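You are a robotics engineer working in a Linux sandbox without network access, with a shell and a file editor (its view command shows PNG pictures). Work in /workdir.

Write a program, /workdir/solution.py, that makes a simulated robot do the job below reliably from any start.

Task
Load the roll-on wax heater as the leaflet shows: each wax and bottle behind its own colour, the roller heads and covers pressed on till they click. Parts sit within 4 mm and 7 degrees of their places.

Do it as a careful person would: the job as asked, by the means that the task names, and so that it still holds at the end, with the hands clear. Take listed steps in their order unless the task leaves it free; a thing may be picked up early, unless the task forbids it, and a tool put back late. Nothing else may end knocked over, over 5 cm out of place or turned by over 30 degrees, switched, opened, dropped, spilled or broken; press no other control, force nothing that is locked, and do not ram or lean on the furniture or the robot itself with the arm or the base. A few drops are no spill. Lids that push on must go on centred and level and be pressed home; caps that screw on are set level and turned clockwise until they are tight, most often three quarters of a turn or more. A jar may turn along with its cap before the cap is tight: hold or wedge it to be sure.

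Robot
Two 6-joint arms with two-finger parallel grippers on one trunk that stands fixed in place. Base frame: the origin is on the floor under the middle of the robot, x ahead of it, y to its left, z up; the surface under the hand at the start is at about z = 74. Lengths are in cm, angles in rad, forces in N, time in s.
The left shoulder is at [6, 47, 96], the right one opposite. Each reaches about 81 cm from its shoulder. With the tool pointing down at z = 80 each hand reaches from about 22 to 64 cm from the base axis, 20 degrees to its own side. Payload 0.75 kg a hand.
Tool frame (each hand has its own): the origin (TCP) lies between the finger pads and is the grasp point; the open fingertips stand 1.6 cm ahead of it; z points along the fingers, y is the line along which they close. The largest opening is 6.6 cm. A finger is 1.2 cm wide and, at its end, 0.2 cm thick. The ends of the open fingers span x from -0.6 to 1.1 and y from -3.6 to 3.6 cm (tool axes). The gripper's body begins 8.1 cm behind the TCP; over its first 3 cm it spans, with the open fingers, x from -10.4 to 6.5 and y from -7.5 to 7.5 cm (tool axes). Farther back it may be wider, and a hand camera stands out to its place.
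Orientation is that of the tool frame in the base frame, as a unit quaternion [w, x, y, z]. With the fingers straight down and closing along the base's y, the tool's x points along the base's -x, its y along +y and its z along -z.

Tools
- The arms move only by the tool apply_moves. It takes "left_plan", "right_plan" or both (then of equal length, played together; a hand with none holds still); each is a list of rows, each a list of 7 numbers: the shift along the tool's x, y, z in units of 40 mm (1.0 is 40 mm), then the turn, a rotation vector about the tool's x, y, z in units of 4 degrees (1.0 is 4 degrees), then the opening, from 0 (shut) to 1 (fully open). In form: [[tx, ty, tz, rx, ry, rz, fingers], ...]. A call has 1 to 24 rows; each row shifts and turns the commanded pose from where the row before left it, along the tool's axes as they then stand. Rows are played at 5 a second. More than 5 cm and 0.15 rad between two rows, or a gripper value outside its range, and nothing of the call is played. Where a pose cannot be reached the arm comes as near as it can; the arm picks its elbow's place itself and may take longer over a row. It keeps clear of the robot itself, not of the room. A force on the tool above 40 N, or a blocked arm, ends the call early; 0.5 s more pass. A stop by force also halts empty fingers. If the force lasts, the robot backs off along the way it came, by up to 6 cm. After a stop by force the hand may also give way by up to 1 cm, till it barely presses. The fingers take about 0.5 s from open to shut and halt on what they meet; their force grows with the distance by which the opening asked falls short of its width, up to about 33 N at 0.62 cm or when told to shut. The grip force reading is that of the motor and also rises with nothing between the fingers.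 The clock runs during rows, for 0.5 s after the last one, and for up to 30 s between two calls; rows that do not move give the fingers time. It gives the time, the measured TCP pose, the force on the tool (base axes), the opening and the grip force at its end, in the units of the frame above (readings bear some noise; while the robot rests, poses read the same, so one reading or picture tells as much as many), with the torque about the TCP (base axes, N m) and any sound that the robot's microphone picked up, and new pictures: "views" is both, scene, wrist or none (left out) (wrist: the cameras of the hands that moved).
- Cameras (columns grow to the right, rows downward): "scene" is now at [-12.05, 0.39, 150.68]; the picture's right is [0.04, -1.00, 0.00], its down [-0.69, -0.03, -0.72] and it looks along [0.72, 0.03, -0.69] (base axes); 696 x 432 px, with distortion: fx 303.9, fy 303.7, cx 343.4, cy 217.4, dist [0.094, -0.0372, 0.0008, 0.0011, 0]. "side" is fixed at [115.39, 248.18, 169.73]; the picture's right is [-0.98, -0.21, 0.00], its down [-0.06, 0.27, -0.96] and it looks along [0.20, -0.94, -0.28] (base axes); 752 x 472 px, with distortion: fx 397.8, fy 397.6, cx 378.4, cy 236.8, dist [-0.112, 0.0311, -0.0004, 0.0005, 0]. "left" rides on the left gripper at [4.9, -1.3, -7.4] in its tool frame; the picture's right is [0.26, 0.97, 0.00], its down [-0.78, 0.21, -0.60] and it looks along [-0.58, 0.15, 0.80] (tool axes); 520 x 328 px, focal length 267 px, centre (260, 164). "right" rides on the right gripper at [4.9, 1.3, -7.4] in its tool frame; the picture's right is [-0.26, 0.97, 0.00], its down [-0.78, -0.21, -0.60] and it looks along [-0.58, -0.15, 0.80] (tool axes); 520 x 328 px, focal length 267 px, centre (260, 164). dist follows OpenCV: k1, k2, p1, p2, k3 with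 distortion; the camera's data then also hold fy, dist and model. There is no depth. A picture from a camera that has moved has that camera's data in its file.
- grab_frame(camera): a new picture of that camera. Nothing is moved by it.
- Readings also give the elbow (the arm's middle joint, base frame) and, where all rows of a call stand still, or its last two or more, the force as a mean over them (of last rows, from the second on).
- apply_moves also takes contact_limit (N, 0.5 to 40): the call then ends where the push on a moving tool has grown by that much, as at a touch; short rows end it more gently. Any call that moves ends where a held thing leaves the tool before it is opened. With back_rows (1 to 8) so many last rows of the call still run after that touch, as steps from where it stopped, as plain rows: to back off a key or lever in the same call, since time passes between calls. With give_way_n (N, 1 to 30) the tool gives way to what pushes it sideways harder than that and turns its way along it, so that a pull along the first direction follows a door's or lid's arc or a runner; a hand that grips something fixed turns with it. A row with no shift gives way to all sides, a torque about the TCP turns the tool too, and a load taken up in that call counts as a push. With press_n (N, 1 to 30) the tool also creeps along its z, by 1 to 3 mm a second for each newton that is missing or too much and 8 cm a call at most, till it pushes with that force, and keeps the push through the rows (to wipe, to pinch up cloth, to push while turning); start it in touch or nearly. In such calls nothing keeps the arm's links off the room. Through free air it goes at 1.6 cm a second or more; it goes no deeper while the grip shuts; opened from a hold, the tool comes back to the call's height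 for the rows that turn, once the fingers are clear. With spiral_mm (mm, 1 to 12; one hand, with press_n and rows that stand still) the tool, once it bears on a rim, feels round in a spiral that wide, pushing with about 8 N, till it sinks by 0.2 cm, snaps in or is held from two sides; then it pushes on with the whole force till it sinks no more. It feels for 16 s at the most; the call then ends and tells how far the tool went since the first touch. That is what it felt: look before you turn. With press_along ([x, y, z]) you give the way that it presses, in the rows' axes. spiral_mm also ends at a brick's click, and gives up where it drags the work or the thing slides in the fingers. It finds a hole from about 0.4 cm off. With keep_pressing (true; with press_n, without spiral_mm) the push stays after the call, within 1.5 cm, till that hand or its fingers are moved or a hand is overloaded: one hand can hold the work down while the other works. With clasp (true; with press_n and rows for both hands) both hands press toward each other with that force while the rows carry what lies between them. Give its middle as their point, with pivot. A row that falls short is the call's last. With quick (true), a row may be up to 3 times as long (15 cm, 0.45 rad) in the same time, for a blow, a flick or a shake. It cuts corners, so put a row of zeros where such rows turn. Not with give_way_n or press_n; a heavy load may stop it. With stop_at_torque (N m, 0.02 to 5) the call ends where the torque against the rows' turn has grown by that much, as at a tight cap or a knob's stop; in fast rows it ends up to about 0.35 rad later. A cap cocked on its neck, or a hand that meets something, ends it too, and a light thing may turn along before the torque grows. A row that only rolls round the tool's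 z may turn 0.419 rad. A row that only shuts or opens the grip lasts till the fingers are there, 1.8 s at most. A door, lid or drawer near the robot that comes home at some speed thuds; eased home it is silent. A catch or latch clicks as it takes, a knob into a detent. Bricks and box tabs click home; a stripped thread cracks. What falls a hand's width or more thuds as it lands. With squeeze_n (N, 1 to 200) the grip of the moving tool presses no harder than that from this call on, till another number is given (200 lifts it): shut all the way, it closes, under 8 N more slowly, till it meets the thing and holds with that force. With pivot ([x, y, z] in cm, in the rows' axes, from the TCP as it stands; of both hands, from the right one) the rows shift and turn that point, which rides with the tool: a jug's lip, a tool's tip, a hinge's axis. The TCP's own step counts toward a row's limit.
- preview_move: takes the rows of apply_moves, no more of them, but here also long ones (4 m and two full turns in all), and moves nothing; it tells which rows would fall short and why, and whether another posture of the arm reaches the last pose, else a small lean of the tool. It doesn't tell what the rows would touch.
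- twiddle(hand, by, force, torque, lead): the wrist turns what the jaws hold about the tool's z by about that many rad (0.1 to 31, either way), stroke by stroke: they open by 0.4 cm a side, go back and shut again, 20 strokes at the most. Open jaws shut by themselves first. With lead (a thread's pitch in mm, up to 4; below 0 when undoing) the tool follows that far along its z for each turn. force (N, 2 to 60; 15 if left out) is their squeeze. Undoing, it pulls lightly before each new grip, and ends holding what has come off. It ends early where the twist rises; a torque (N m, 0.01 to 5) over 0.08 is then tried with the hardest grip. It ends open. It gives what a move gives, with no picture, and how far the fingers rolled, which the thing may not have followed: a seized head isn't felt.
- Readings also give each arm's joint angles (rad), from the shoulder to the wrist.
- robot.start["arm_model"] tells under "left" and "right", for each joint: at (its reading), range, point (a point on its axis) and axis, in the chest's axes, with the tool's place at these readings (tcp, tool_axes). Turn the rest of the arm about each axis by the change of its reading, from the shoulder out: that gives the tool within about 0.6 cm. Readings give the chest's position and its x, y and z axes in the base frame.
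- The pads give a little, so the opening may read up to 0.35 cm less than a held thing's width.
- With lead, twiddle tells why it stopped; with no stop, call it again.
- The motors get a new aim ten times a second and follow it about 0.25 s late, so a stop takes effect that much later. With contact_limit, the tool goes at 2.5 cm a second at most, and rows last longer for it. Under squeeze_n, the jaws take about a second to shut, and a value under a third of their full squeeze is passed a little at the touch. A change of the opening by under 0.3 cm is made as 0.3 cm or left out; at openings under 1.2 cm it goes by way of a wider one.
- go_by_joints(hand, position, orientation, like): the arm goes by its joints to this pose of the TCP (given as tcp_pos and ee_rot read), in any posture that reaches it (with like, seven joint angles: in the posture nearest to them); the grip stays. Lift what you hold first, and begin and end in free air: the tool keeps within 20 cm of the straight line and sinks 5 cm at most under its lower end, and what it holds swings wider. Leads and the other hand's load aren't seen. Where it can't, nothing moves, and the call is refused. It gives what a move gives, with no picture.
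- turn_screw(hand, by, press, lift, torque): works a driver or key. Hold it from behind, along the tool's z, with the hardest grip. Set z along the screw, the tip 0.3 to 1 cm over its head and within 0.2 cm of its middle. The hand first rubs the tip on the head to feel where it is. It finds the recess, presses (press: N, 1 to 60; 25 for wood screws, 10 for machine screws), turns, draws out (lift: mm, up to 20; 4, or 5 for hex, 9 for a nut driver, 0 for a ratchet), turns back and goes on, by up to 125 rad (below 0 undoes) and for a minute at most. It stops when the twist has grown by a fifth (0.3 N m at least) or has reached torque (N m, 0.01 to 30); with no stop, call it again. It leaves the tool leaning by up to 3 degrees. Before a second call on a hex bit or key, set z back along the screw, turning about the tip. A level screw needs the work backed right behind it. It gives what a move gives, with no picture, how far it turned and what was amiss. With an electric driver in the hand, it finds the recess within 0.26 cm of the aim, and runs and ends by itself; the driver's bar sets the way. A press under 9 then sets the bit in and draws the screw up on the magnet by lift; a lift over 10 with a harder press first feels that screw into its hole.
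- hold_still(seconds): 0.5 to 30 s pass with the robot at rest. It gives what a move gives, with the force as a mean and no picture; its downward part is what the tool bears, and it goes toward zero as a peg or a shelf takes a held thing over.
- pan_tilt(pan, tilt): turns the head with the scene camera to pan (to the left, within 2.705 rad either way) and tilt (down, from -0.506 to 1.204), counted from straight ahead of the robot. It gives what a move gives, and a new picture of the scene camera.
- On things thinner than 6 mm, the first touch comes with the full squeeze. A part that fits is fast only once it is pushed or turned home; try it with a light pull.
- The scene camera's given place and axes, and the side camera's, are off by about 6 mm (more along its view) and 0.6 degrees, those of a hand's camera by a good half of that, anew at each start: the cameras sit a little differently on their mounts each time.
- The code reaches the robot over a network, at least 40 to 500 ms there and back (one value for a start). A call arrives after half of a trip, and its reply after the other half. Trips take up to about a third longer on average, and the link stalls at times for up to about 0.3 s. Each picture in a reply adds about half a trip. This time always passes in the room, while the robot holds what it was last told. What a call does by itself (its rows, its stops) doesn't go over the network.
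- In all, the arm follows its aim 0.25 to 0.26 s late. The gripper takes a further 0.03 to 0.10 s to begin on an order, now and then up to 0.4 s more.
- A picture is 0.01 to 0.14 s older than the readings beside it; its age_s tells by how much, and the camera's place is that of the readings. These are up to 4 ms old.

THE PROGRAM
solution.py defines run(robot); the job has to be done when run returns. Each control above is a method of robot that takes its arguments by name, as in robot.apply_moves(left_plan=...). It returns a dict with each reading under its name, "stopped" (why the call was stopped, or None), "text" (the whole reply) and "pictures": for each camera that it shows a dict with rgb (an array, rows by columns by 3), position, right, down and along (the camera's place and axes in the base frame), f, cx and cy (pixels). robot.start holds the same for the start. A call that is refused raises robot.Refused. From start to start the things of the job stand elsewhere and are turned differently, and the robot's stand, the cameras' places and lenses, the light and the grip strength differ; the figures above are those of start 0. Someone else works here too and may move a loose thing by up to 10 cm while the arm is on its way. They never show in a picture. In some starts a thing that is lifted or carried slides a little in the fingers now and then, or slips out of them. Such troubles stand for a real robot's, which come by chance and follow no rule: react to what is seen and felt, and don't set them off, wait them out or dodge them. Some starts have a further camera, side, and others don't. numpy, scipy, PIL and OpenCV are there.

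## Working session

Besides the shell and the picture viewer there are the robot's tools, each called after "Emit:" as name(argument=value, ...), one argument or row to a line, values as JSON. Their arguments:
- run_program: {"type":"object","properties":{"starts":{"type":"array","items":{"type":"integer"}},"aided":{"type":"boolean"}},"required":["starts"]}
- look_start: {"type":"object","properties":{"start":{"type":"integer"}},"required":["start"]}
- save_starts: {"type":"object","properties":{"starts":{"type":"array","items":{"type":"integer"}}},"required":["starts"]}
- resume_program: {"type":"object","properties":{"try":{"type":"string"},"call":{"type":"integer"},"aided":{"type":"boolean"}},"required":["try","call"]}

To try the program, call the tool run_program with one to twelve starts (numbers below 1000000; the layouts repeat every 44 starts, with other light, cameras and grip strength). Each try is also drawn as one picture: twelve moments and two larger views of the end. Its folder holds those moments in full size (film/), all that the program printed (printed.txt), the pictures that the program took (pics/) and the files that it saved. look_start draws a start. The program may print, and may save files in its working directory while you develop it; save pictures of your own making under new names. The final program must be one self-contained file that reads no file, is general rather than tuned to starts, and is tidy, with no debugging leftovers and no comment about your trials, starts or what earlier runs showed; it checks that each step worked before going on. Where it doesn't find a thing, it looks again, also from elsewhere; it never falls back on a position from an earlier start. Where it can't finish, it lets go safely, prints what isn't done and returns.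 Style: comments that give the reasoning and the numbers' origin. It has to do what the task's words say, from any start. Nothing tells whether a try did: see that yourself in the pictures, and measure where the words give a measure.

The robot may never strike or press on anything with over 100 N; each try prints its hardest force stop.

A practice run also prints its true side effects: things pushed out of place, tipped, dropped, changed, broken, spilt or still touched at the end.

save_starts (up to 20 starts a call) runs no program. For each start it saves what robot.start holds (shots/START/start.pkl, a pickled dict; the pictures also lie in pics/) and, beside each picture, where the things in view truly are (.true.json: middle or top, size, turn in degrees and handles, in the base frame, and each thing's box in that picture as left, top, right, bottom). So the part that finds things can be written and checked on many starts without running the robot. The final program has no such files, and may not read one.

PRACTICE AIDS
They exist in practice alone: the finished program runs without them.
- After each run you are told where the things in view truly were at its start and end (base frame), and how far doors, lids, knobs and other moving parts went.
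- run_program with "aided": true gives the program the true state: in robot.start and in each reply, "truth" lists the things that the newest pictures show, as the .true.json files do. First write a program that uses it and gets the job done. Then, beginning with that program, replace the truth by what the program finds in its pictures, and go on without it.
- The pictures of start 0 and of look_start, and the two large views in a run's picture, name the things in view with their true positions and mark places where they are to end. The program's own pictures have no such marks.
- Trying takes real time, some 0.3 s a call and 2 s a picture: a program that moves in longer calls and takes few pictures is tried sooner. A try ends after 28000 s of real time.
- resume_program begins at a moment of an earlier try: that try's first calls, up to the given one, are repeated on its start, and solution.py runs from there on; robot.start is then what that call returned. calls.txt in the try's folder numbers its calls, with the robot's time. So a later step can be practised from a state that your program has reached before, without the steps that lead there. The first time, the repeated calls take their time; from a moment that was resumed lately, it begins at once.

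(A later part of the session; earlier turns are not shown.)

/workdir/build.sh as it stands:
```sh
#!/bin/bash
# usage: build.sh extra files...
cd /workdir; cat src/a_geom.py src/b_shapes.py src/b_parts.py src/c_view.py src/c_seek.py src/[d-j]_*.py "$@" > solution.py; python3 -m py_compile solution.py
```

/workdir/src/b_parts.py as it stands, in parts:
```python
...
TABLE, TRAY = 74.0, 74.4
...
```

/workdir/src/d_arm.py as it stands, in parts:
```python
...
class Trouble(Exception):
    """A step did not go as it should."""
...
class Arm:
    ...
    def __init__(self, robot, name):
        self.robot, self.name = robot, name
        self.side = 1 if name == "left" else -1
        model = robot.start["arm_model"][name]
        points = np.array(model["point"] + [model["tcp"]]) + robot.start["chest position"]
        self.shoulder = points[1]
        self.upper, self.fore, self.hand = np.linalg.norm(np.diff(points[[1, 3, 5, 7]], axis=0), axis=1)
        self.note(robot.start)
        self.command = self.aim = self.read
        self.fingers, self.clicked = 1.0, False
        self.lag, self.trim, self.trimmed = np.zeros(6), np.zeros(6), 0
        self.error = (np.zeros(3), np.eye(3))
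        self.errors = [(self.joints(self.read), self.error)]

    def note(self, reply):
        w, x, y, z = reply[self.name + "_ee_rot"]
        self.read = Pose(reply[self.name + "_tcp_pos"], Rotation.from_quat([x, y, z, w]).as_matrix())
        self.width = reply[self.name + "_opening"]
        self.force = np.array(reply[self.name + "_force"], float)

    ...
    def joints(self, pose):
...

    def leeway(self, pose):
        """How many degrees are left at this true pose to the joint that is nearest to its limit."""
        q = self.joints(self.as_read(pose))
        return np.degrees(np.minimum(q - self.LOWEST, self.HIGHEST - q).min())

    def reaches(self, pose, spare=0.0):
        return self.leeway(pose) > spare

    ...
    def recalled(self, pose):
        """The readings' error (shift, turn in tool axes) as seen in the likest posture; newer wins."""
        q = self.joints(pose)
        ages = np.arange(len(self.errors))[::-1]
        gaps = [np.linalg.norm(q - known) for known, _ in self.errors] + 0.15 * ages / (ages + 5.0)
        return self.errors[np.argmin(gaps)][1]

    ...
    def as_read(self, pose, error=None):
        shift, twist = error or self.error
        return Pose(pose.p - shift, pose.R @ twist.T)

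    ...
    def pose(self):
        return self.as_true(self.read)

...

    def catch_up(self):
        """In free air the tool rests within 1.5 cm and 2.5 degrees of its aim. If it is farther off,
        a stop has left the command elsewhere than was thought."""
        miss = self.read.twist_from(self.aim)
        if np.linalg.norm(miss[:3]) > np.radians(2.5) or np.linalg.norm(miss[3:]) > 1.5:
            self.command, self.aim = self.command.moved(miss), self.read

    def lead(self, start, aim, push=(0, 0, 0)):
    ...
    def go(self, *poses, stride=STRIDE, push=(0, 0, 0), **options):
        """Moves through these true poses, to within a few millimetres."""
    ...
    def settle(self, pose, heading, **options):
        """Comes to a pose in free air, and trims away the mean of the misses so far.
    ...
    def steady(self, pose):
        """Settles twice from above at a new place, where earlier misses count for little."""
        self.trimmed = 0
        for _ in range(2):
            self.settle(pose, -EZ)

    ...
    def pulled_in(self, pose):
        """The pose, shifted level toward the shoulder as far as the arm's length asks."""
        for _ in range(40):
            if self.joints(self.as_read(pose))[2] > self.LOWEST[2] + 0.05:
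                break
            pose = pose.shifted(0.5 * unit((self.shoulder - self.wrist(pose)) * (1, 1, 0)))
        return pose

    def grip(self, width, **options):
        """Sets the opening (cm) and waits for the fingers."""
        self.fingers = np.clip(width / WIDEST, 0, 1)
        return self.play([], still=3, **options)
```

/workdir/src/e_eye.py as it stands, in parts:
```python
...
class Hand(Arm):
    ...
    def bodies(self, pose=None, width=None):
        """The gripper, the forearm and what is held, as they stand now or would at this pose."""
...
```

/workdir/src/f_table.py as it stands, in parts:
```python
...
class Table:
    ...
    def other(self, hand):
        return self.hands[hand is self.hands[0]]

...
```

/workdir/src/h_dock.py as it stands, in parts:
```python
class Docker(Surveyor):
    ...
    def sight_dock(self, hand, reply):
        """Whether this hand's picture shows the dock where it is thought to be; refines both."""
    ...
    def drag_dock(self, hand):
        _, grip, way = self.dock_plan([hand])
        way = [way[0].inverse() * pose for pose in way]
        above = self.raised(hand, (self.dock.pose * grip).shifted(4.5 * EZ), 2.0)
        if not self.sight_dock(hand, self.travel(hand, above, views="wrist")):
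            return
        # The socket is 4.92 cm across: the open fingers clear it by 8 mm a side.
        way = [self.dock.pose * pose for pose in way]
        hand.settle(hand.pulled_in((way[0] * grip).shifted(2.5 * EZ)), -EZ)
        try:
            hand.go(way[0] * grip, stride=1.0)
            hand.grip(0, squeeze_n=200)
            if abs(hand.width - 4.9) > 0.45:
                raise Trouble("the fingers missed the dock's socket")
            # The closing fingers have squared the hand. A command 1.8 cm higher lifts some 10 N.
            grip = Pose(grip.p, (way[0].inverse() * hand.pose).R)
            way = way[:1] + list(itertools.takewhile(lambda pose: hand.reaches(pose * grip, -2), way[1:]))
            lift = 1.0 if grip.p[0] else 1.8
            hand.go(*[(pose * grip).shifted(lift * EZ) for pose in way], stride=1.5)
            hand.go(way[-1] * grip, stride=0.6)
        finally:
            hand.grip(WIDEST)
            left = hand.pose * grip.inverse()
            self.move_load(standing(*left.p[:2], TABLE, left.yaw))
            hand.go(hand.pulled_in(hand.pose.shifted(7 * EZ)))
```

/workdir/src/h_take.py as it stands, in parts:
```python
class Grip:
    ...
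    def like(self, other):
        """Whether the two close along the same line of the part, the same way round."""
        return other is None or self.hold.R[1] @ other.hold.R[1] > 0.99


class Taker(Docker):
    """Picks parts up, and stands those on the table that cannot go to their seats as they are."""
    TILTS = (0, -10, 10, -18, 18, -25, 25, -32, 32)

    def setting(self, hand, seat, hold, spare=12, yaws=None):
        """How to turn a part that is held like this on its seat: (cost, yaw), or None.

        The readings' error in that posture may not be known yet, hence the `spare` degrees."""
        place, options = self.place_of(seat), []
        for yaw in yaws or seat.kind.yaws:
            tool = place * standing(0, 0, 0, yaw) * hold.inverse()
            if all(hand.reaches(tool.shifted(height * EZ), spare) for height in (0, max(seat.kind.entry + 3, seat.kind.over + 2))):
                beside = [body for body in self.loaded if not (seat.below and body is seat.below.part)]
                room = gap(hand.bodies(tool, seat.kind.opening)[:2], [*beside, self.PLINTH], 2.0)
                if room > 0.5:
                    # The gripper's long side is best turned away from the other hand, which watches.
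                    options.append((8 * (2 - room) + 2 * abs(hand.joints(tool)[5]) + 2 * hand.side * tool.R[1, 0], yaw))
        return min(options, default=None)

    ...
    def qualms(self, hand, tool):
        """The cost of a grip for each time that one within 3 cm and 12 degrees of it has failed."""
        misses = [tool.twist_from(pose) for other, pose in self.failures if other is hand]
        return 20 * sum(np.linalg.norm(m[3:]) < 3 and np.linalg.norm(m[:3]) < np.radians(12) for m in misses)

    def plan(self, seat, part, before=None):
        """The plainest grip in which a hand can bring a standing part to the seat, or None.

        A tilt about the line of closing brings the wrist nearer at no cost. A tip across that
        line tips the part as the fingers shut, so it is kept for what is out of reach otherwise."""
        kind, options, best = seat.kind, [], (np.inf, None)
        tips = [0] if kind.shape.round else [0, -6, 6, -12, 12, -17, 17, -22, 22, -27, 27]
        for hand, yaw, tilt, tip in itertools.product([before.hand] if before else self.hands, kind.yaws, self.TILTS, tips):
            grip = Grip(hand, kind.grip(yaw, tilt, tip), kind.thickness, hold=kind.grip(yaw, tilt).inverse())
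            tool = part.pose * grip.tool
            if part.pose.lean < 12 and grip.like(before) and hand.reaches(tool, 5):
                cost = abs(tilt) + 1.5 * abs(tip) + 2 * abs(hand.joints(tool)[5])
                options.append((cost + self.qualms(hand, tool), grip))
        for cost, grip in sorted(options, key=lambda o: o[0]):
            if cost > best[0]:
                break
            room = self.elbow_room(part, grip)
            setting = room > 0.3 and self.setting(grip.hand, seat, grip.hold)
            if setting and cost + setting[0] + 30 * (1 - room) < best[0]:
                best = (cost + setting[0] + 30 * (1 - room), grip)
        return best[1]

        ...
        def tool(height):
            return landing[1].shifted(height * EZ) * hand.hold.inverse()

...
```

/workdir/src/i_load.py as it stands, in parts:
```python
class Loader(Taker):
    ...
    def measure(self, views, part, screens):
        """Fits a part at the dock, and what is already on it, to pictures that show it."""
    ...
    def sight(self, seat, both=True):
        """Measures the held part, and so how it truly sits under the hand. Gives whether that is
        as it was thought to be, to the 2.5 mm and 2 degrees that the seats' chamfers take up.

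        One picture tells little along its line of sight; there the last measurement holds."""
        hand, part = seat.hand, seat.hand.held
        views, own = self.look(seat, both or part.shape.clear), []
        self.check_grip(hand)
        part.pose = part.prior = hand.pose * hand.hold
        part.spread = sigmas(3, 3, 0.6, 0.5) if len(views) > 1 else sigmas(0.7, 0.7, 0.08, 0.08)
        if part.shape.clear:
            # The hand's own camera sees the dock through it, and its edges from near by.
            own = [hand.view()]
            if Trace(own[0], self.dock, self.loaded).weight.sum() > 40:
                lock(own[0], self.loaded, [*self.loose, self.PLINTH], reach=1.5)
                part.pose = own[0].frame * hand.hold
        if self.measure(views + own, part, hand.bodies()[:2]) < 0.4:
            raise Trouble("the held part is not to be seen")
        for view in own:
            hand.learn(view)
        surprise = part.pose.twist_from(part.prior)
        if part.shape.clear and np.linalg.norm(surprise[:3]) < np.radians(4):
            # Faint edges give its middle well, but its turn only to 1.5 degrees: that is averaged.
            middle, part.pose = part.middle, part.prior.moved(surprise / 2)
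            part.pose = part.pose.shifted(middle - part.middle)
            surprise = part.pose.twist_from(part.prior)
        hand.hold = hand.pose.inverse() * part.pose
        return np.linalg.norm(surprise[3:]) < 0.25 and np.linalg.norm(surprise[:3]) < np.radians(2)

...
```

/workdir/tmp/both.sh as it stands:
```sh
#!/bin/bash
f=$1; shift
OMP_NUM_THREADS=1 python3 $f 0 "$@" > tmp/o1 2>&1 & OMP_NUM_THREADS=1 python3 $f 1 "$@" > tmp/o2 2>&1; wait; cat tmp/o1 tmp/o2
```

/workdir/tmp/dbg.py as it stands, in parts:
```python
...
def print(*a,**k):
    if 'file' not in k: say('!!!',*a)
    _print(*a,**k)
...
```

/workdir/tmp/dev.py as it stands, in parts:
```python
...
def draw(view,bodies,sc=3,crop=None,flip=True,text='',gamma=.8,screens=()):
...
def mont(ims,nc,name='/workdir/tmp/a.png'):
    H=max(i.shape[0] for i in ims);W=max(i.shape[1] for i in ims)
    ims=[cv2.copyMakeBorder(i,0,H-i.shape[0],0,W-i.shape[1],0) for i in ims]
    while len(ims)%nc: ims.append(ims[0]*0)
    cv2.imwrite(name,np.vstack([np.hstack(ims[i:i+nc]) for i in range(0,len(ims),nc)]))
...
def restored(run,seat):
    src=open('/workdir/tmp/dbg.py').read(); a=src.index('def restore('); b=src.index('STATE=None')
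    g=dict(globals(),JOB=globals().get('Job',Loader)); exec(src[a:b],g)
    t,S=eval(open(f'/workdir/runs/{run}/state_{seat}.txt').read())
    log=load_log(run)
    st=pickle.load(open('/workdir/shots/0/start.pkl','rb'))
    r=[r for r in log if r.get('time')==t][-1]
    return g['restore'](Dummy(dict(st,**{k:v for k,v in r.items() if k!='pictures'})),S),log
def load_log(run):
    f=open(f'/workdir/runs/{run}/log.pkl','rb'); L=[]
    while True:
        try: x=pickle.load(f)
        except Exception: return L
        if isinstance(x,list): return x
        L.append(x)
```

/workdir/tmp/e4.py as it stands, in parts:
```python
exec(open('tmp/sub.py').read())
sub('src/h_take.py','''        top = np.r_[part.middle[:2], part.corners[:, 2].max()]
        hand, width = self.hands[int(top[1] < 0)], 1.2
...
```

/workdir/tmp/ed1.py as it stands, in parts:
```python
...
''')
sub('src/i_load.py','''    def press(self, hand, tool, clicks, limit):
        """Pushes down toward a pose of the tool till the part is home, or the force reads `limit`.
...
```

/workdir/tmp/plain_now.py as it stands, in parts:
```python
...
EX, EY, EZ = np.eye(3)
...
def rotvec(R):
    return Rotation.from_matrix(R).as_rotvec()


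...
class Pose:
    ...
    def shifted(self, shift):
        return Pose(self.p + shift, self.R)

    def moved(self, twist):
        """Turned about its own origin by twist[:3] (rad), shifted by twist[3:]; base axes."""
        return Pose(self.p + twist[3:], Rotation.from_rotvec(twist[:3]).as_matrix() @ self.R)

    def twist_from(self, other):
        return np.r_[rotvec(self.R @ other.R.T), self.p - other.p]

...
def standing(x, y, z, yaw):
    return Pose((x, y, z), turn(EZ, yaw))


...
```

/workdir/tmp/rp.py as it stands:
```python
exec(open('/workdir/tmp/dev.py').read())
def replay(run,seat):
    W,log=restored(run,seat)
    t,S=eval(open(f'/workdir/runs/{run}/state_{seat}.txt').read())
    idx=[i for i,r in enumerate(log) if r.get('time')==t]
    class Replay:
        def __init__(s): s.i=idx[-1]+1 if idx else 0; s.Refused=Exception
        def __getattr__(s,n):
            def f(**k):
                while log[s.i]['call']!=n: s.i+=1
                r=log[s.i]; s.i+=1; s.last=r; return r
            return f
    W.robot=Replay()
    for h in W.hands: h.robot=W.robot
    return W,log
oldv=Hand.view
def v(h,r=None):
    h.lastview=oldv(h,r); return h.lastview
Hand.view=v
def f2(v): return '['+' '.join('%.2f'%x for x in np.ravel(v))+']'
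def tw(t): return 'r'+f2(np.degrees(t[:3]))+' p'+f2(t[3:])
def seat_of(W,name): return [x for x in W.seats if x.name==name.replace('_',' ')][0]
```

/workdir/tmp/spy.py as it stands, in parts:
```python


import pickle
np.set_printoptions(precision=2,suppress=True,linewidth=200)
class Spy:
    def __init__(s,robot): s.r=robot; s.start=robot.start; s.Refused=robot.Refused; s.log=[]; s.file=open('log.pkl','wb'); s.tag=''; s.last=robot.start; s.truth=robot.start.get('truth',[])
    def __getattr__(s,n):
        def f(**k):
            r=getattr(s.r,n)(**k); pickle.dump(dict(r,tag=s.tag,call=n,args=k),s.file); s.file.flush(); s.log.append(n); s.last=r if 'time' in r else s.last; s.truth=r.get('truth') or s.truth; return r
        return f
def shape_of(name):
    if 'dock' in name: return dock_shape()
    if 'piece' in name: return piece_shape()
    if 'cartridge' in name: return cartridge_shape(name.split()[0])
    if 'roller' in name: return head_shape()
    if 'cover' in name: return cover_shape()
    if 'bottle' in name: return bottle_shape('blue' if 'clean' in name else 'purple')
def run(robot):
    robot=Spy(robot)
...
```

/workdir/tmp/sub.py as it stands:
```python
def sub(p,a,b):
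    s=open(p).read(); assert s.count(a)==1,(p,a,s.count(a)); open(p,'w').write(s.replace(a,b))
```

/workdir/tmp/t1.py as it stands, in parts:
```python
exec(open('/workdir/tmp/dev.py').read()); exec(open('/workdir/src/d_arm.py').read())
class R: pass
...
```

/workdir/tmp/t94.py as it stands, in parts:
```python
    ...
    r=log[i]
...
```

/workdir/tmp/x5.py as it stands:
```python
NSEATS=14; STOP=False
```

```bash
cd /workdir; python3 tmp/t94.py 042_start4418 211 248 | cut -c1-150; python3 - <<'E'
exec(open('/workdir/tmp/rp.py').read())
log=load_log('042_start4418')
print(log[30]['text'][:600])
E
```

```text
212 r 4 [40.57 -9.63 89.26] z [0.43 0.09 -0.90] q [ 54  24  94 -24  45  69] F [1.1, 1.0, 1.4] 6.57  ['right'] 
213 r 20 [44.03 -9.50 86.97] z [-0.43 0.07 -0.90] q [ 38  60  32  19 105  43] F [8.5, 5.1, 0.5] 6.57  ['right'] 
214 r 18 [41.36 -9.47 88.13] z [0.41 0.11 -0.90] q [ 52  25  93 -22  43  63] F [-2.1, -3.3, 1.7] 6.57  ['right'] 
215 r 19 [43.86 -9.90 86.91] z [-0.44 0.09 -0.89] q [ 37  58  37  21 103  42] F [8.5, 7.2, -0.2] 6.57  ['right'] 
216 r 3 [43.01 -10.51 89.07] z [-0.44 0.10 -0.89] q [ 37  53  42  21 103  42] F [7.1, 5.6, -0.5] 6.57  [] 
217 r 20 [24.23 -51.86 98.67] z [0.07 0.12 -0.99] q [-23 -32 134   8  78 -26] F [2.3, -0.9, 0.0] 6.57  [] 
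218 pan_tilt
219 l 16 [27.79 12.53 88.14] z [-0.03 0.00 -1.00] q [ 57  18 101   1  62 -32] F [-1.8, 3.3, 0.1] 6.6  ['left'] 
220 l 16 [23.46 52.08 99.58] z [-0.02 -0.03 -1.00] q [-18 -32 132   1  82 -16] F [-0.6, -0.9, -1.5] 6.6  [] 
221 r 17 [40.36 -9.87 88.52] z [0.40 0.05 -0.92] q [ 54  25  92 -23  48  66] F [-2.6, -3.1, 1.8] 6.57  ['right'] 
222 r 20 [43.53 -10.27 85.81] z [-0.46 0.05 -0.89] q [ 37  60  34  19 106  42] F [7.9, 6.3, -1.9] 6.57  ['right'] 
223 r 4 [42.49 -11.13 89.56] z [-0.46 0.04 -0.89] q [ 37  54  40  19 107  43] F [6.7, 5.6, -1.0] 6.57  [] 
224 r 20 [23.94 -52.18 99.95] z [0.05 0.07 -1.00] q [-21 -33 132   5  80 -23] F [2.0, -0.3, 0.7] 6.57  [] 
225 pan_tilt
226 l 16 [27.75 12.76 88.34] z [-0.04 0.00 -1.00] q [ 57  18 101   2  63 -32] F [-1.8, 2.6, -0.4] 6.6  ['left'] 
227 l 16 [23.58 52.22 99.42] z [-0.01 -0.02 -1.00] q [-18 -32 132   1  81 -16] F [0.5, -0.2, -1.8] 6.6  [] 
228 r 18 [40.37 -8.38 88.36] z [0.39 -0.13 -0.91] q [ 57  33  80 -27  64  63] F [-2.4, -3.6, 0.6] 6.57  ['right'] 
229 r 20 [43.50 -10.15 85.57] z [-0.48 0.06 -0.88] q [ 37  61  34  20 106  42] F [7.5, 5.9, -0.7] 6.57  ['right'] 
230 r 24 [40.68 -8.85 88.44] z [0.51 -0.06 -0.86] q [ 58  29  89 -35  54  69] F [-0.5, 0.1, 0.1] 6.57  [] 
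231 r 2 [40.68 -9.04 88.24] z [0.51 -0.06 -0.86] q [ 58  29  89 -35  54  70] F [-0.4, 0.1, 1.7] 6.57  ['right'] 
232 r 23 [43.87 -10.09 86.53] z [-0.45 0.09 -0.89] q [ 37  58  37  21 103  41] F [8.4, 6.2, 0.2] 6.57  ['right'] 
233 r 3 [43.20 -10.65 89.31] z [-0.45 0.09 -0.89] q [ 37  54  39  21 105  42] F [6.8, 4.6, -1.2] 6.57  [] 
234 r 20 [24.27 -52.06 99.93] z [0.05 0.08 -1.00] q [-21 -32 131   5  80 -23] F [2.4, -0.2, 0.4] 6.57  [] 
235 pan_tilt
236 l 16 [27.66 12.61 88.28] z [-0.03 0.00 -1.00] q [ 57  18 101   2  62 -32] F [-0.9, 2.4, -0.3] 6.6  ['left'] 
237 l 16 [23.77 52.18 99.65] z [-0.01 -0.03 -1.00] q [-17 -32 131   1  81 -16] F [0.4, -0.5, -2.9] 6.6  [] 
238 r 17 [40.54 -10.60 88.40] z [0.40 0.22 -0.89] q [ 50  21 101 -18  34  68] F [-2.5, -2.1, 0.6] 6.57  ['right'] 
239 r 22 [44.13 -10.71 86.14] z [-0.46 0.08 -0.88] q [ 36  59  35  21 105  45] F [8.1, 6.5, -0.1] 6.57  ['right'] 
240 r 4 [43.07 -11.65 89.85] z [-0.46 0.07 -0.88] q [ 36  53  41  20 106  46] F [6.7, 4.6, -1.2] 6.57  [] 
241 r 20 [24.06 -52.08 99.85] z [0.04 0.07 -1.00] q [-21 -33 132   5  80 -23] F [2.2, -1.3, -0.3] 6.57  [] 
242 pan_tilt
243 l 16 [28.01 12.49 88.12] z [-0.04 0.00 -1.00] q [ 57  18 101   2  62 -32] F [-1.3, 3.5, -0.2] 6.6  ['left'] 
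244 r 24 [42.38 -14.75 90.28] z [-0.37 0.29 -0.88] q [  31   36   71   26   84 -134] F [-4.0, -3.4, -0.1] 6.57  [] 
245 r 4 [44.46 -11.09 89.33] z [-0.45 0.27 -0.85] q [  33   50   49   28   95 -148] F [-6.4, -3.5, 0.3] 6.57  ['right'] 
246 r 7 [44.36 -10.28 86.78] z [-0.43 0.09 -0.90] q [  37   58   36   19  103 -138] F [7.8, 5.7, -0.4] 6.57  ['right'] 
247 r 5 [44.08 -9.63 87.57] z [-0.42 0.10 -0.90] q [  37   58   36   20  103 -138] F [8.6, 6.0, -0.3] 6.57  ['right'] 
248 r 6 [42.46 -9.66 84.49] z [-0.41 0.09 -0.91] q [  39   54   49   19   94 -140] F [7.1, 4.9, -1.0] 4.17  [] 
time: 133.7
left_tcp_pos: [36.76, 8.84, 77.71]
left_ee_rot: [0.093, 0.277, 0.956, -0.031]
left_force: [-0.2, 0.9, 0.7]
left_mean force: [0.47, -0.95, 0.52]
left_ft_torque: [-0.03, -0.05, -0.04]
left_opening: 6.6
left_gripper_force: 0.1
left_joint angles: [0.916, 0.628, 0.0, 1.649, -0.096, 0.679, 0.421]
left_elbow: [19.71, 29.21, 116.8]
left hand out of reach, approached as far as the arm can: row 1 (row 1: the arm can't take that pose from this posture; short by 0.0 cm and 0.052 rad)
right_tcp_pos: [23.59, -51.8, 99.62]
right_ee_rot: [0.027, -0.01, 0.998, 0.05]
right_force: [1.6, 0.5, -0.3]
ri
```

```bash
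cd /workdir; cat > tmp/t95.py <<'E'
exec(open('/workdir/tmp/rp.py').read())
run='042_start4418'
W,log=restored(run,'honey_hand_piece')
h=W.hands[0]; ims=[]
for s in W.seats: s.part=None
for i,(x,y,yaw) in ((33,(44.2,5.17,145.7)),(34,None or (None,0,0)),(42,(44.28,5.36,145.5)),(43,(None,0,0))):
    r=log[i]; h.note(r)
    if x: W.dock.pose=W.dock.prior=standing(x,y,TABLE,yaw); h.error=(np.zeros(3),np.eye(3)) if i==33 else h.error
    ok=W.sight_dock(h,r); print(i+1,ok,f2(W.dock.pose.p),W.dock.pose.yaw,'err',f2(h.error[0]),f2(np.degrees(rotvec(h.error[1]))),[(t['centre'],t['yaw']) for t in r['truth'] if 'dock' in t['name']])
    ims.append(draw(h.lastview,[W.dock],sc=1.5,text=str(i+1)))
mont(ims,2)
E
python3 tmp/t95.py
```

```text
34 True [44.55 5.04 74.00] 145.91849229596667 err [-0.02 0.01 -0.14] [-0.63 0.10 1.89] [([44.7, 5.3, 75.7], 146.0)]
35 True [44.56 5.06 74.00] 145.92995477145442 err [-0.00 -0.00 -0.12] [-0.56 0.11 1.99] [([44.7, 5.3, 75.7], 146.0)]
43 True [44.64 5.24 74.00] 145.52375905939655 err [-0.02 0.01 -0.12] [-0.76 0.11 2.14] [([44.7, 5.4, 75.7], 146.0)]
44 True [44.65 5.23 74.00] 145.53060242788993 err [-0.00 0.00 -0.12] [-0.68 0.10 2.19] [([44.7, 5.4, 75.7], 146.0)]
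```

```bash
cd /workdir; python3 tmp/t94.py 042_start4411 22 36 | cut -c1-150; grep "dock" runs/042_start4411/debug.txt | head; awk '/SEAT purple bottle/{f=1} f' runs/042_start4401/debug.txt | head -24 | cut -c1-200; ls runs/042_start4401/m049*
```

```text
23 l 8 [23.94 51.79 100.00] z [-0.02 -0.07 -1.00] q [-19 -31 130   3  83 -19] F [-0.7, -0.7, -2.8] 6.6  [] 
24 pan_tilt
25 l 19 [55.79 15.84 87.27] z [0.14 -0.10 -0.98] q [32 46 54  1 70  3] F [-5.7, 3.1, -0.3] 6.6  ['left'] 
26 l 3 [57.11 17.27 82.25] z [0.14 -0.14 -0.98] q [29 50 58  3 61  2] F [1.6, -0.9, 1.5] 6.6  ['left'] 
27 l 5 [57.07 17.32 79.97] z [0.14 -0.14 -0.98] q [29 51 59  3 59  2] F [-1.7, 0.7, 1.2] 6.6  [] 
28 l 4 [57.20 17.41 77.90] z [0.15 -0.14 -0.98] q [29 53 60  3 56  1] F [1.6, -0.3, 2.0] 6.6  [] 
29 l 3 [57.17 17.39 77.86] z [0.14 -0.14 -0.98] q [29 53 60  4 56  1] F [-1.9, 1.3, 4.7] 4.92  [] 
30 l 24 [40.85 10.21 77.28] z [0.08 -0.13 -0.99] q [46 40 87  3 45  6] F [-2.1, 1.8, -14.3] 4.92  [] 
31 l 24 [31.54 9.75 77.37] z [-0.08 -0.15 -0.99] q [ 52  34  99  13  44 -44] F [5.7, -5.7, -14.4] 4.97  [] 
32 l 14 [28.49 0.80 78.24] z [-0.07 -0.16 -0.98] q [ 61  41  83  10  50 -33] F [-2.9, 5.3, -11.6] 4.97  [] 
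33 l 4 [28.69 0.58 77.36] z [-0.07 -0.16 -0.98] q [ 61  43  82  10  50 -33] F [-7.4, 15.4, 10.3] 4.95  [] 
34 l 3 [28.93 0.07 77.44] z [-0.06 -0.18 -0.98] q [ 61  43  82  11  48 -34] F [-1.1, 2.0, 0.1] 6.6  [] 
35 l 4 [29.00 0.08 84.06] z [-0.06 -0.17 -0.98] q [ 61  37  78   9  58 -32] F [0.3, 0.3, -3.7] 6.6  [] 
36 l 20 [23.73 51.78 99.66] z [-0.03 -0.07 -1.00] q [-19 -31 131   3  83 -19] F [-0.8, 0.1, -1.2] 6.6  [] 
#3 dock [55.06 5.99 74.00] -30.4 [([56.2, 6.8, 75.7], -30.0)]
!!! sliding the dock: the fingers missed the dock's socket
#24 dock [55.58 15.35 74.00] -28.4 [([56.7, 16.2, 75.7], -28.0)]
#37 dock [26.74 -0.85 74.00] -89.9 [([27.6, -0.2, 75.7], -90.0)]
#475 SEAT purple bottle t 1364.7 cpu 205
  #475 seize plan right [44.25 -44.05 79.05] lean 0 tool tilt 10 w 3.2/5.0 true [44.2, -44.3, 79.2] tilt 0 yaw -80.0
  #477 confirm True r[0.00 -0.01 10.00] p[-0.10 -0.15 0.05] err [0.00 -0.00 -0.09] [2.73 -0.66 -0.42]
  #478 confirm True r[0.00 -0.00 5.03] p[0.04 -0.04 0.02] err [0.00 -0.00 -0.03] [2.92 -0.42 -0.38]
  #479 confirm True r[0.00 -0.00 -4.96] p[-0.04 -0.01 0.01] err [0.00 -0.00 -0.03] [2.96 -0.13 -0.36]
  #480 confirm True r[-0.00 0.00 -4.97] p[0.03 0.01 0.01] err [-0.00 -0.00 -0.01] [2.84 -0.30 -0.38]
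      #483 r miss r[0.18 0.59 -0.12] p[-0.08 0.06 -0.14] F [0.10 0.40 -3.70] w 2.96 
      #485 r miss r[-0.17 0.70 0.04] p[-0.08 0.09 0.53] F [3.60 1.40 -2.60] w 2.96 
      #486 r miss r[-0.42 0.26 -0.07] p[0.08 -0.48 0.27] F [0.40 0.00 -2.90] w 2.96 
   #489 v2 mid [15.27 0.59 21.73] foot [15.15 0.70 17.01] yaw -0.0 lean 2.0 sup 0.65/70 true mid [14.60 1.40 21.70] yaw -88 tilt 1 | chg r[1.92 -1.60 0.00] p[-0.11 -0.03 -0.11]
      #490 r miss r[-0.72 0.21 -0.27] p[0.11 -0.43 0.24] F [0.10 0.10 1.20] w 2.96 
      #491 r miss r[-0.06 0.03 -0.06] p[0.09 0.06 0.10] F [1.10 0.40 0.60] w 2.96 
      #492 r miss r[0.03 0.23 0.45] p[-0.01 0.05 0.17] F [1.10 0.00 0.90] w 2.96 
      #493 r miss r[0.18 0.12 -0.14] p[0.02 0.06 0.07] F [0.30 -0.30 -0.10] w 2.96 
      #494 r miss r[0.04 0.06 0.51] p[-0.03 0.08 0.16] F [0.40 0.40 1.40] w 2.96 
   #495 v1 mid [14.51 0.70 8.71] foot [14.51 0.71 3.99] yaw 0.5 lean 0.1 sup 0.38/30 true mid [14.00 1.30 8.40] yaw -86 tilt 2 | chg r[0.05 -0.17 -0.00] p[-0.01 0.01 -0.02]
!!! purple bottle: the held part is not to be seen
      #496 r miss r[-0.41 0.27 -0.29] p[0.11 0.18 -0.25] F [0.90 1.60 -2.80] w 2.96 
      #499 r miss r[-0.45 0.27 -0.06] p[0.05 -0.25 0.08] F [0.50 0.40 1.00] w 2.96 
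      #500 r miss r[-0.36 0.61 -0.42] p[-0.10 -0.22 0.06] F [0.20 -0.60 0.60] w 2.96 
  #501 TROUBLE the right arm: stopped in row 6 (right hand): the force on the tool changed by as much as was asked 
      #502 r miss r[0.00 0.00 0.00] p[-0.01 0.00 0.00] F [-0.30 -0.40 0.00] w 6.55 
  #503 set down [42.00 -18.89 78.72] lean 0
  #504-506 inspect [41.38 -18.83 78.95] lean 1 sc 0.69 -> [42.16 -19.26 78.78] lean 0 sup 0.80 true [42.2, -18.9, 78.8] tilt 0 yaw -88.0
runs/042_start4401/m0495.jpg
```

```bash
cd /workdir; python3 tmp/t94.py 042_start4411 3 23 | cut -c1-150 | tail -14; python3 -c "
import cv2,numpy as np
a=cv2.imread('runs/042_start4401/m0489.jpg'); b=cv2.imread('runs/042_start4401/m0495.jpg')
b=cv2.copyMakeBorder(b,0,0,0,a.shape[1]-b.shape[1],0)
cv2.imwrite('tmp/a.png',cv2.resize(np.vstack([a,b]),None,fx=.8,fy=.8))"
```

```text
10 r 5 [45.78 -16.92 98.10] z [-0.21 -0.07 -0.97] q [ 36  41  43   4 108  40] F [6.1, 4.9, 0.8] 6.6  ['right'] 
11 r 6 [45.46 -30.11 98.45] z [-0.21 -0.06 -0.98] q [23 23 73  1 96 26] F [5.2, 2.7, 1.2] 6.6  ['right'] 
12 r 6 [45.50 -43.01 98.55] z [-0.21 -0.05 -0.98] q [ 6 17 82 -1 93 10] F [6.1, 0.5, 1.0] 6.6  ['right'] 
13 r 9 [23.97 -51.78 99.81] z [0.00 -0.05 -1.00] q [-12 -33 132  -3  80  -8] F [2.2, -0.7, 1.0] 6.6  [] 
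14 l 24 [48.42 18.70 89.86] z [0.31 -0.05 -0.95] q [  37   24   89  -11   50 -119] F [-3.4, 2.6, -0.5] 6.6  [] 
15 l 8 [55.37 6.76 87.48] z [0.39 -0.16 -0.91] q [  42   48   54  -10   55 -164] F [-5.5, 4.4, -0.4] 6.6  ['left'] 
16 l 3 [56.03 6.94 81.89] z [0.35 -0.13 -0.93] q [  41   55   50   -9   54 -164] F [-5.5, 4.2, 1.0] 6.6  ['left'] 
17 l 7 [56.36 8.97 79.58] z [0.37 -0.11 -0.92] q [  40   54   56  -11   49 -163] F [2.4, 0.0, 1.4] 6.6  [] 
18 l 4 [56.48 8.94 77.66] z [0.38 -0.12 -0.92] q [  40   56   57  -12   45 -162] F [0.7, -0.4, 1.8] 6.6  [] 
19 l 3 [56.38 9.05 77.36] z [0.38 -0.12 -0.92] q [  40   56   58  -12   45 -161] F [1.6, -0.9, 0.7] 0.0  [] 
20 l 3 [56.29 9.09 77.24] z [0.37 -0.12 -0.92] q [  40   56   58  -12   45 -162] F [-4.3, 3.8, 0.4] 6.6  [] 
21 l 4 [56.17 9.12 83.60] z [0.37 -0.11 -0.92] q [  40   50   56  -11   53 -164] F [0.7, -0.2, -2.5] 6.6  [] 
22 l 24 [31.28 43.59 96.61] z [0.07 0.01 -1.00] q [  8 -19 128  -1  67 -37] F [3.2, -0.5, 0.1] 6.6  [] 
23 l 8 [23.94 51.79 100.00] z [-0.02 -0.07 -1.00] q [-19 -31 130   3  83 -19] F [-0.7, -0.7, -2.8] 6.6  [] 
```

View /workdir/tmp/a.png

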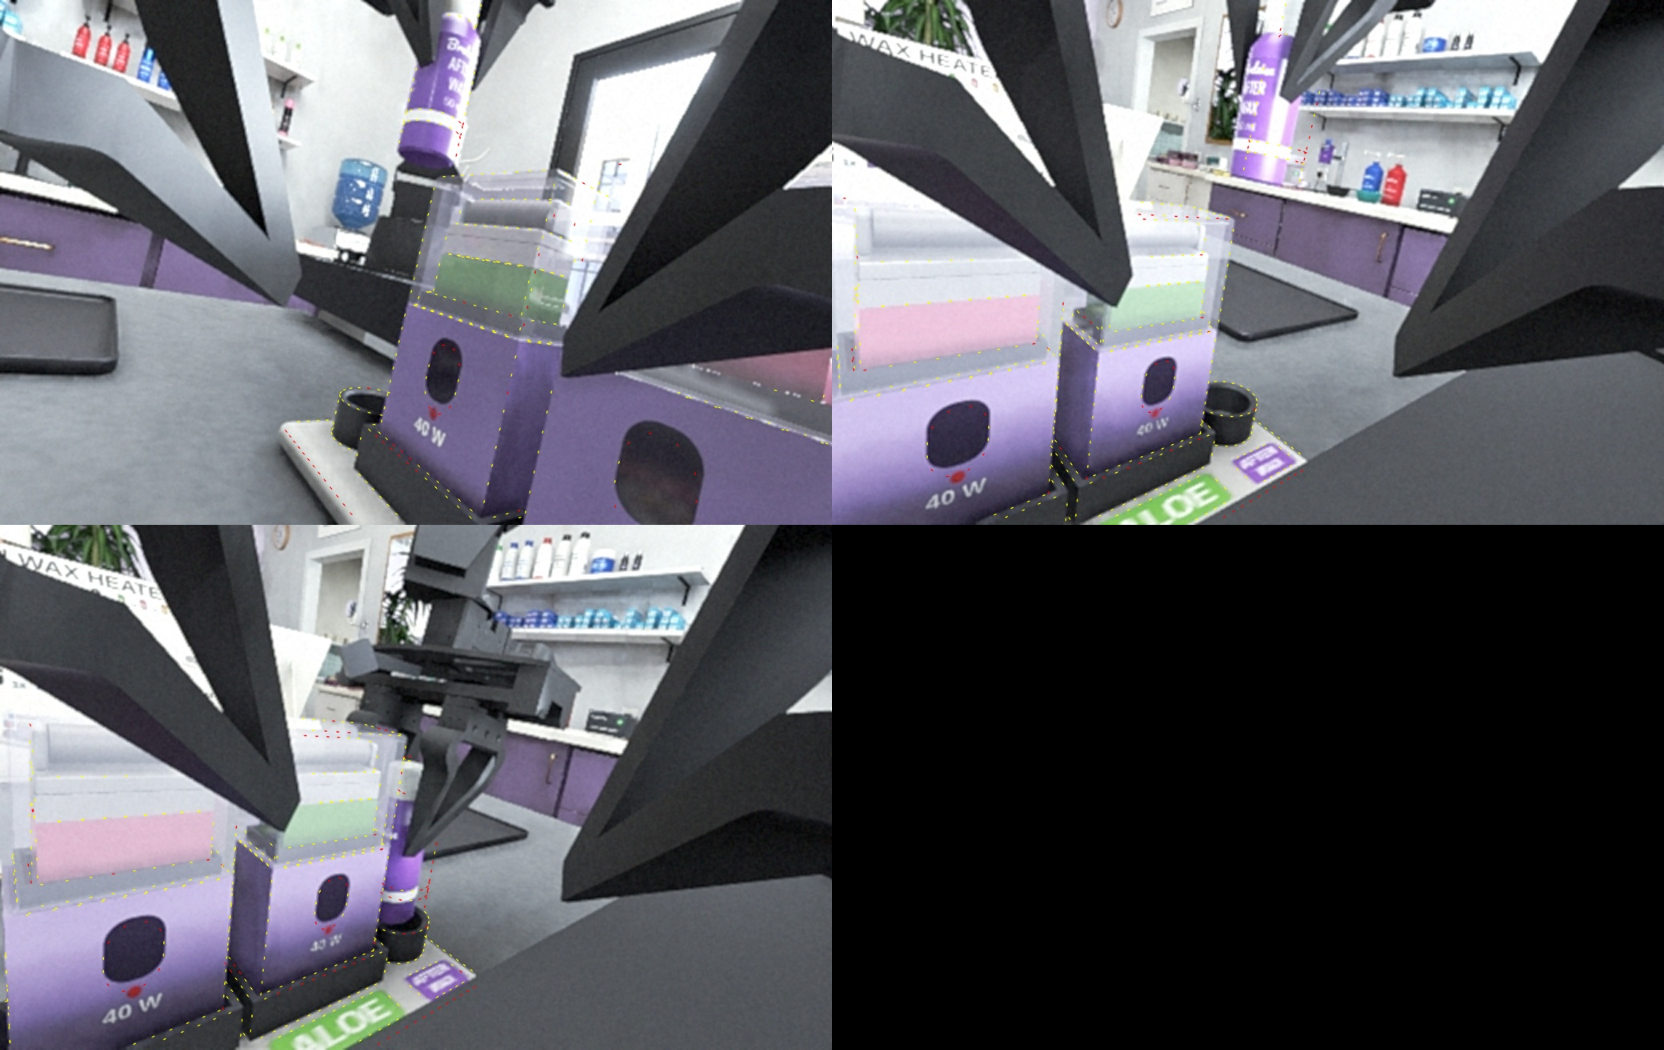

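```bash
cd /workdir; cat > tmp/e5.py <<'E'
exec(open('tmp/sub.py').read())
sub('src/d_arm.py','''        self.fingers, self.clicked = 1.0, False
''','''        self.fingers, self.clicked, self.adrift = 1.0, False, False
''')
sub('src/d_arm.py','''                self.command = self.aim = self.read
                row = re''','''                self.command, self.aim, self.adrift = self.read, self.read, True
                row = re''')
sub('src/d_arm.py','''    def catch_up(self):
        """In free air the tool rests within 1.5 cm and 2.5 degrees of its aim. If it is farther off,
        a stop has left the command elsewhere than was thought."""
        miss = self.read.twist_from(self.aim)
        if np.linalg.norm(miss[:3]) > np.radians(2.5) or np.linalg.norm(miss[3:]) > 1.5:
            self.command, self.aim = self.command.moved(miss), self.read
''','''    def catch_up(self):
        """A stop may leave the command elsewhere than is thought. Free air shows by how much:
        there the tool rests within 5 mm and a degree of its aim, or three times that under a load."""
        miss, slack = self.read.twist_from(self.aim), 1 if self.adrift and self.fingers else 3
        if np.linalg.norm(miss[:3]) > np.radians(0.85 * slack) or np.linalg.norm(miss[3:]) > 0.5 * slack:
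            self.command, self.aim = self.command.moved(miss), self.read
''')
E
grep -n "catch_up" src/*.py
```

```text
src/d_arm.py:148:    def catch_up(self):
src/f_table.py:109:        hand.catch_up()
src/f_table.py:143:        hand.catch_up()
```

```bash
cd /workdir; cat > tmp/e5.py <<'E'
exec(open('tmp/sub.py').read())
sub('src/d_arm.py','''        self.fingers, self.clicked = 1.0, False
''','''        self.fingers, self.clicked, self.adrift = 1.0, False, 0
''')
sub('src/d_arm.py','''                self.command = self.aim = self.read
                row = re''','''                self.command, self.aim, self.adrift = self.read, self.read, 2
                row = re''')
sub('src/d_arm.py','''        """In free air the tool rests within 1.5 cm and 2.5 degrees of its aim. If it is farther off,
        a stop has left the command elsewhere than was thought."""
        miss = self.read.twist_from(self.aim)
        if np.linalg.norm(miss[:3]) > np.radians(2.5) or np.linalg.norm(miss[3:]) > 1.5:
            self.command, self.aim = self.command.moved(miss), self.read
''','''        """In free air the tool rests within 1.5 cm and 2.5 degrees of its aim. If it is farther off,
        a stop has left the command elsewhere than was thought.

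        An empty hand keeps within half of that, which is checked on its next two ways after a stop."""
        miss, share = self.read.twist_from(self.aim), 1.0
        if self.adrift and self.fingers:
            self.adrift, share = self.adrift - 1, 0.5
        if np.linalg.norm(miss[:3]) > np.radians(2.5) * share or np.linalg.norm(miss[3:]) > 1.5 * share:
            self.command, self.aim = self.command.moved(miss), self.read
''')
sub('src/d_arm.py','''    def leeway(self, pose):
        """How many degrees are left at this true pose to the joint that is nearest to its limit."""
        q = self.joints(self.as_read(pose))
''','''    def leeway(self, pose, error=None):
        """How many degrees are left at this true pose to the joint that is nearest to its limit."""
        q = self.joints(self.as_read(pose, error))
''')
sub('src/h_take.py','''            if all(hand.reaches(tool.shifted(height * EZ), spare) for height in (0, max(seat.kind.entry + 3, seat.kind.over + 2))):
''','''            error, heights = hand.recalled(tool), (0, max(seat.kind.entry + 3, seat.kind.over + 2))
            if all(hand.leeway(tool.shifted(height * EZ), error) > spare for height in heights):
''')
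sub('src/h_take.py','''            if part.pose.lean < 12 and grip.like(before) and hand.reaches(tool, 5):
                cost = abs(tilt) + 1.5 * abs(tip) + 2 * abs(hand.joints(tool)[5])
                options.append((cost + self.qualms(hand, tool), grip))
''','''            if part.pose.lean < 12 and grip.like(before) and hand.reaches(tool, 5) \\
                    and hand.reaches(tool.shifted(-4 * tool.R[:, 2])):
                cost = abs(tilt) + 1.5 * abs(tip) + 2 * abs(hand.joints(tool)[5])
                options.append((cost + self.qualms(hand, tool) + grip.change(before), grip))
''')
sub('src/h_take.py','''            setting = room > 0.3 and self.setting(grip.hand, seat, grip.hold)
''','''            setting = room > 0.3 and self.setting(grip.hand, seat, grip.hold, 9 if before and not grip.change(before) else 12)
''')
sub('src/h_take.py','''        return other is None or self.hold.R[1] @ other.hold.R[1] > 0.99
''','''        return other is None or self.hold.R[1] @ other.hold.R[1] > 0.99

    def change(self, other):
        """By how many whole degrees the tool has to turn from the other grip to this one."""
        return 0 if other is None else int(np.degrees(np.linalg.norm(self.tool.twist_from(other.tool)[:3])))
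''')
sub('src/h_dock.py','''        hand.settle(hand.pulled_in((way[0] * grip).shifted(2.5 * EZ)), -EZ)
        try:
            hand.go(way[0] * grip, stride=1.0)
''','''        hand.steady(hand.pulled_in((way[0] * grip).shifted(2.5 * EZ)))
        try:
            hand.go(way[0] * grip, stride=1.0)
            if hand.pose.p[2] > (way[0] * grip).p[2] + 0.9:
                raise Trouble("a finger came down on the socket's rim")
''')
sub('src/i_load.py','''        if self.measure(views + own, part, hand.bodies()[:2]) < 0.4:
            raise Trouble("the held part is not to be seen")
''','''        if self.measure(views + own, part, hand.bodies()[:2]) < 0.4:
            if not both:
                return self.sight(seat)
            raise Trouble("the held part is not to be seen")
''')
E
python3 tmp/e5.py; grep -n "hand.error\|\.errors" src/*.py
```

```text
src/d_arm.py:44:        self.errors = [(self.joints(self.read), self.error)]
src/d_arm.py:90:        ages = np.arange(len(self.errors))[::-1]
src/d_arm.py:91:        gaps = [np.linalg.norm(q - known) for known, _ in self.errors] + 0.15 * ages / (ages + 5.0)
src/d_arm.py:92:        return self.errors[np.argmin(gaps)][1]
src/d_arm.py:97:        self.errors.append((self.joints(view.read), self.error))
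src/f_table.py:110:        hand.error = hand.recalled(goal)
```

```bash
cd /workdir; tmp/both.sh tmp/dry.py 16 > tmp/dry.out 2>&1; tail -16 tmp/dry.out | cut -c1-200; ./build.sh tmp/spy.py tmp/dbg.py tmp/x5.py
```

```text
0 n14 l0 l0 [aloe hand piece: the hand piece cannot be brought to its seat in this grip @['put', 'way_round']] r0 r18 r0 r0 r0 r-10 l-18 l0 l0 l-10 r10 | calls 353 rows 2867 37s
2 n14 l0 l0 l10 r0 r25 r0 r0 r0 r18 l-18 l0 l0 l-10 r10 | calls 387 rows 3192 43s
4 n14 l0 l0 l-18 r0 r18 r0 r0 r0 r-18 l-18 l0 l0 l-10 r10 | calls 380 rows 3087 42s
6 n14 l0 l0 l-10 r0 r18 r0 r0 r0 r-10 l-18 l0 l0 l-10 r10 | calls 367 rows 3036 36s
8 n14 l0 l0 l-10 r0 r25 r0 r0 r0 r18 l-18 l0 l0 l-10 r10 | calls 381 rows 3029 35s
10 n14 l0 l0 l10 r0 r25 r0 r0 r0 r-18 l18 l0 l0 l10 r-10 | calls 385 rows 3138 37s
12 n14 l0 l0 l-18 r0 r-18 r0 r0 r0 r-10 l-18 l0 l0 l10 r10 | calls 369 rows 3019 36s
14 n14 l0 l0 l-10 r0 r-18 r0 r0 r0 r-10 l-18 l0 l0 l10 r10 | calls 368 rows 3003 38s
1 n14 l0 l0 l-10 r0 r25 r0 r0 r0 r18 l-18 l0 l0 l10 r-10 | calls 371 rows 2996 40s
3 n14 l0 l0 l10 r0 r25 r0 r0 r0 r18 l18 l0 l0 l10 r-10 | calls 382 rows 3108 40s
5 n14 l0 l0 l-10 r0 r25 r0 r0 r0 r-18 l-18 l0 l0 l-10 r10 | calls 383 rows 3105 40s
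7 n14 l0 l0 l-10 r0 r-18 r0 r0 r0 r-18 l-18 l0 l0 l-10 r10 | calls 368 rows 2935 37s
9 n14 l0 l0 l18 r0 r18 r0 r0 r0 r-18 l-25 l0 l0 l10 r10 | calls 369 rows 3028 35s
11 n14 l0 l0 l18 r0 r25 r0 r0 r0 r-18 l-18 l0 l0 l10 r10 | calls 383 rows 3213 40s
13 n14 l0 l0 l-18 r0 r18 r0 r0 r0 r-18 l10 l0 l0 l-10 r10 | calls 381 rows 3079 39s
15 n14 l0 l0 l18 r0 r25 r0 r0 r0 r-18 l18 l0 l0 l-10 r10 | calls 385 rows 3160 40s
```

```bash
cd /workdir; cat tmp/dry.py; cat tmp/both.sh; diff -r src_bak_2120 src | grep -c '^[<>]'
```

```text
exec(open('/workdir/tmp/rp.py').read())
Arm.LAG=Arm.LAG*0; Arm.STIFFNESS=Arm.STIFFNESS*1e6
class Sim:
    def __init__(s,st): s.start=st; s.P={n:tool(st,n) for n in ('left','right')}; s.w={'left':6.6,'right':6.6}; s.n=0; s.rows=0
    def reply(s):
        r=dict(stopped=None,text='',heard='snap',pictures={})
        for n,p in s.P.items():
            q=Rotation.from_matrix(p.R).as_quat(); r.update({n+'_tcp_pos':p.p,n+'_ee_rot':[q[3],*q[:3]],n+'_opening':s.w[n],n+'_force':[0,0,0]})
        return r
    def apply_moves(s,**k):
        s.n+=1
        for n in s.P:
            for row in k.get(n+'_plan',[]):
                s.rows+=1; s.P[n]=s.P[n]*Pose(4*np.array(row[:3]),Rotation.from_rotvec(np.radians(4*np.array(row[3:6]))).as_matrix()); s.w[n]=row[6]*6.6 or s.thick
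        return s.reply()
    Refused=KeyError
def world(s,seed):
    rng=np.random.default_rng(seed); st=pickle.load(open(f'shots/{s}/start.pkl','rb'))
    Hand.calibrate=lambda h,p:setattr(h,'mount',Pose((4.9,-1.3*h.side,-7.4)))
    W=Job(Sim(st)); B=true_bodies(truth_of(s)); K={h.name:(rng.normal(size=3)*1.6,rng.normal(size=(3,6))*1.2,rng.uniform(0,6,6)) for h in W.hands}
    def see(h):
        a,b,c=K[h.name]; q=h.joints(h.read); h.error=(rng.normal(size=3)*.1,Rotation.from_rotvec(np.radians(a+b@np.sin(q+c)+rng.normal(size=3)*.5)).as_matrix()); h.errors.append((q,h.error))
    key={'piece':'honey hand piece','roller':'honey roller head','cover':'honey cover','clean':'blue bottle','oil':'purple bottle','honey':'honey cartridge','rose':'rose cartridge','aloe':'aloe cartridge'}
    for b in B:
        if 'dock' in b.name: W.dock=b; continue
        b.shape=seat_of(W,[v for k,v in key.items() if k in b.name][0]).kind.shape
        if not any(np.linalg.norm(b.pose.p-x.pose.p)<1 for x in W.loose): W.loose.append(b)
    W.confirm=lambda h,r,p:(see(h),True)[1]
    W.sight_dock=lambda h,r:(see(h),True)[1]
    W.watch=lambda w,r=None:see(w); W.search=lambda s:None; ys=np.array([b.pose.p[1] for b in W.loose])-W.dock.pose.p[1]; W.aisle=W.dock.pose.p[1]+(ys[ys>0].min()+ys[ys<0].max())/2; W.half=(ys[ys>0].min()-ys[ys<0].max())/2
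    def sight(seat,both=True):
        h=seat.hand; W.look(seat,both)
        h.hold=(h.hold*Pose(rng.normal(size=3)*.08,Rotation.from_rotvec(np.radians(rng.normal(size=3)*(2 if not h.trimmed else .2))).as_matrix())); h.held.pose=h.pose*h.hold; return True
    W.sight=sight
    def measure(v,p,s): p.support=1; return 1
    W.measure=measure
    W.find_dock=lambda:[W.park(h) for h in W.hands]
    W.home=standing(*(W.HOME.p+rng.uniform(-1,1,3)*(1,1,0)),-90+rng.normal()*2)
    return W
if __name__=='__main__':
  for s in range(int(sys.argv[1]),int(sys.argv[2]) if len(sys.argv)>2 else 40,2):
    W=world(s,s+int(sys.argv[3]) if len(sys.argv)>3 else s); t0=time.time(); out=f'{s} n{len(W.loose)}'
    try:
        W.find_dock(); W.robot.thick=4.9; W.slide_dock()
    except Trouble as e: out+=f' DOCK {e}'
    W.move_load(W.home)
    for seat in W.seats:
        W.robot.thick=seat.kind.thickness-.1; W.set_down=lambda h:(_ for _ in ()).throw(Trouble('needs move'))
        try:
            h=W.take(seat); tilt=np.degrees(np.arcsin(h.hold.R[0,2])); W.put(h,seat); W.secure(seat); out+=f' {h.name[0]}{tilt:.0f}'
        except Trouble as e:
            import traceback
            if any(b.shape is seat.kind.shape for b in W.loose) or any(h.held for h in W.hands) or seat.part: out+=f' [{seat.name}: {e} @{[f.name for f in traceback.extract_tb(e.__traceback__)][1:]}]'
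            c=sorted((b for b in W.loose if b.shape is seat.kind.shape),key=lambda b:b.pose.p[0])
            if c and not seat.part and not any(h.held for h in W.hands): W.loose.remove(c[0])
            seat.part=Body(seat.kind.shape,W.place_of(seat))
            for h in W.hands: h.held=None; h.read=h.aim=h.command=W.robot.P[h.name]=Pose((24,52*h.side,100),DOWN)
    print(out,'| calls',W.robot.n,'rows',W.robot.rows,'%.0fs'%(time.time()-t0),flush=True)
#!/bin/bash
f=$1; shift
OMP_NUM_THREADS=1 python3 $f 0 "$@" > tmp/o1 2>&1 & OMP_NUM_THREADS=1 python3 $f 1 "$@" > tmp/o2 2>&1; wait; cat tmp/o1 tmp/o2
91
```

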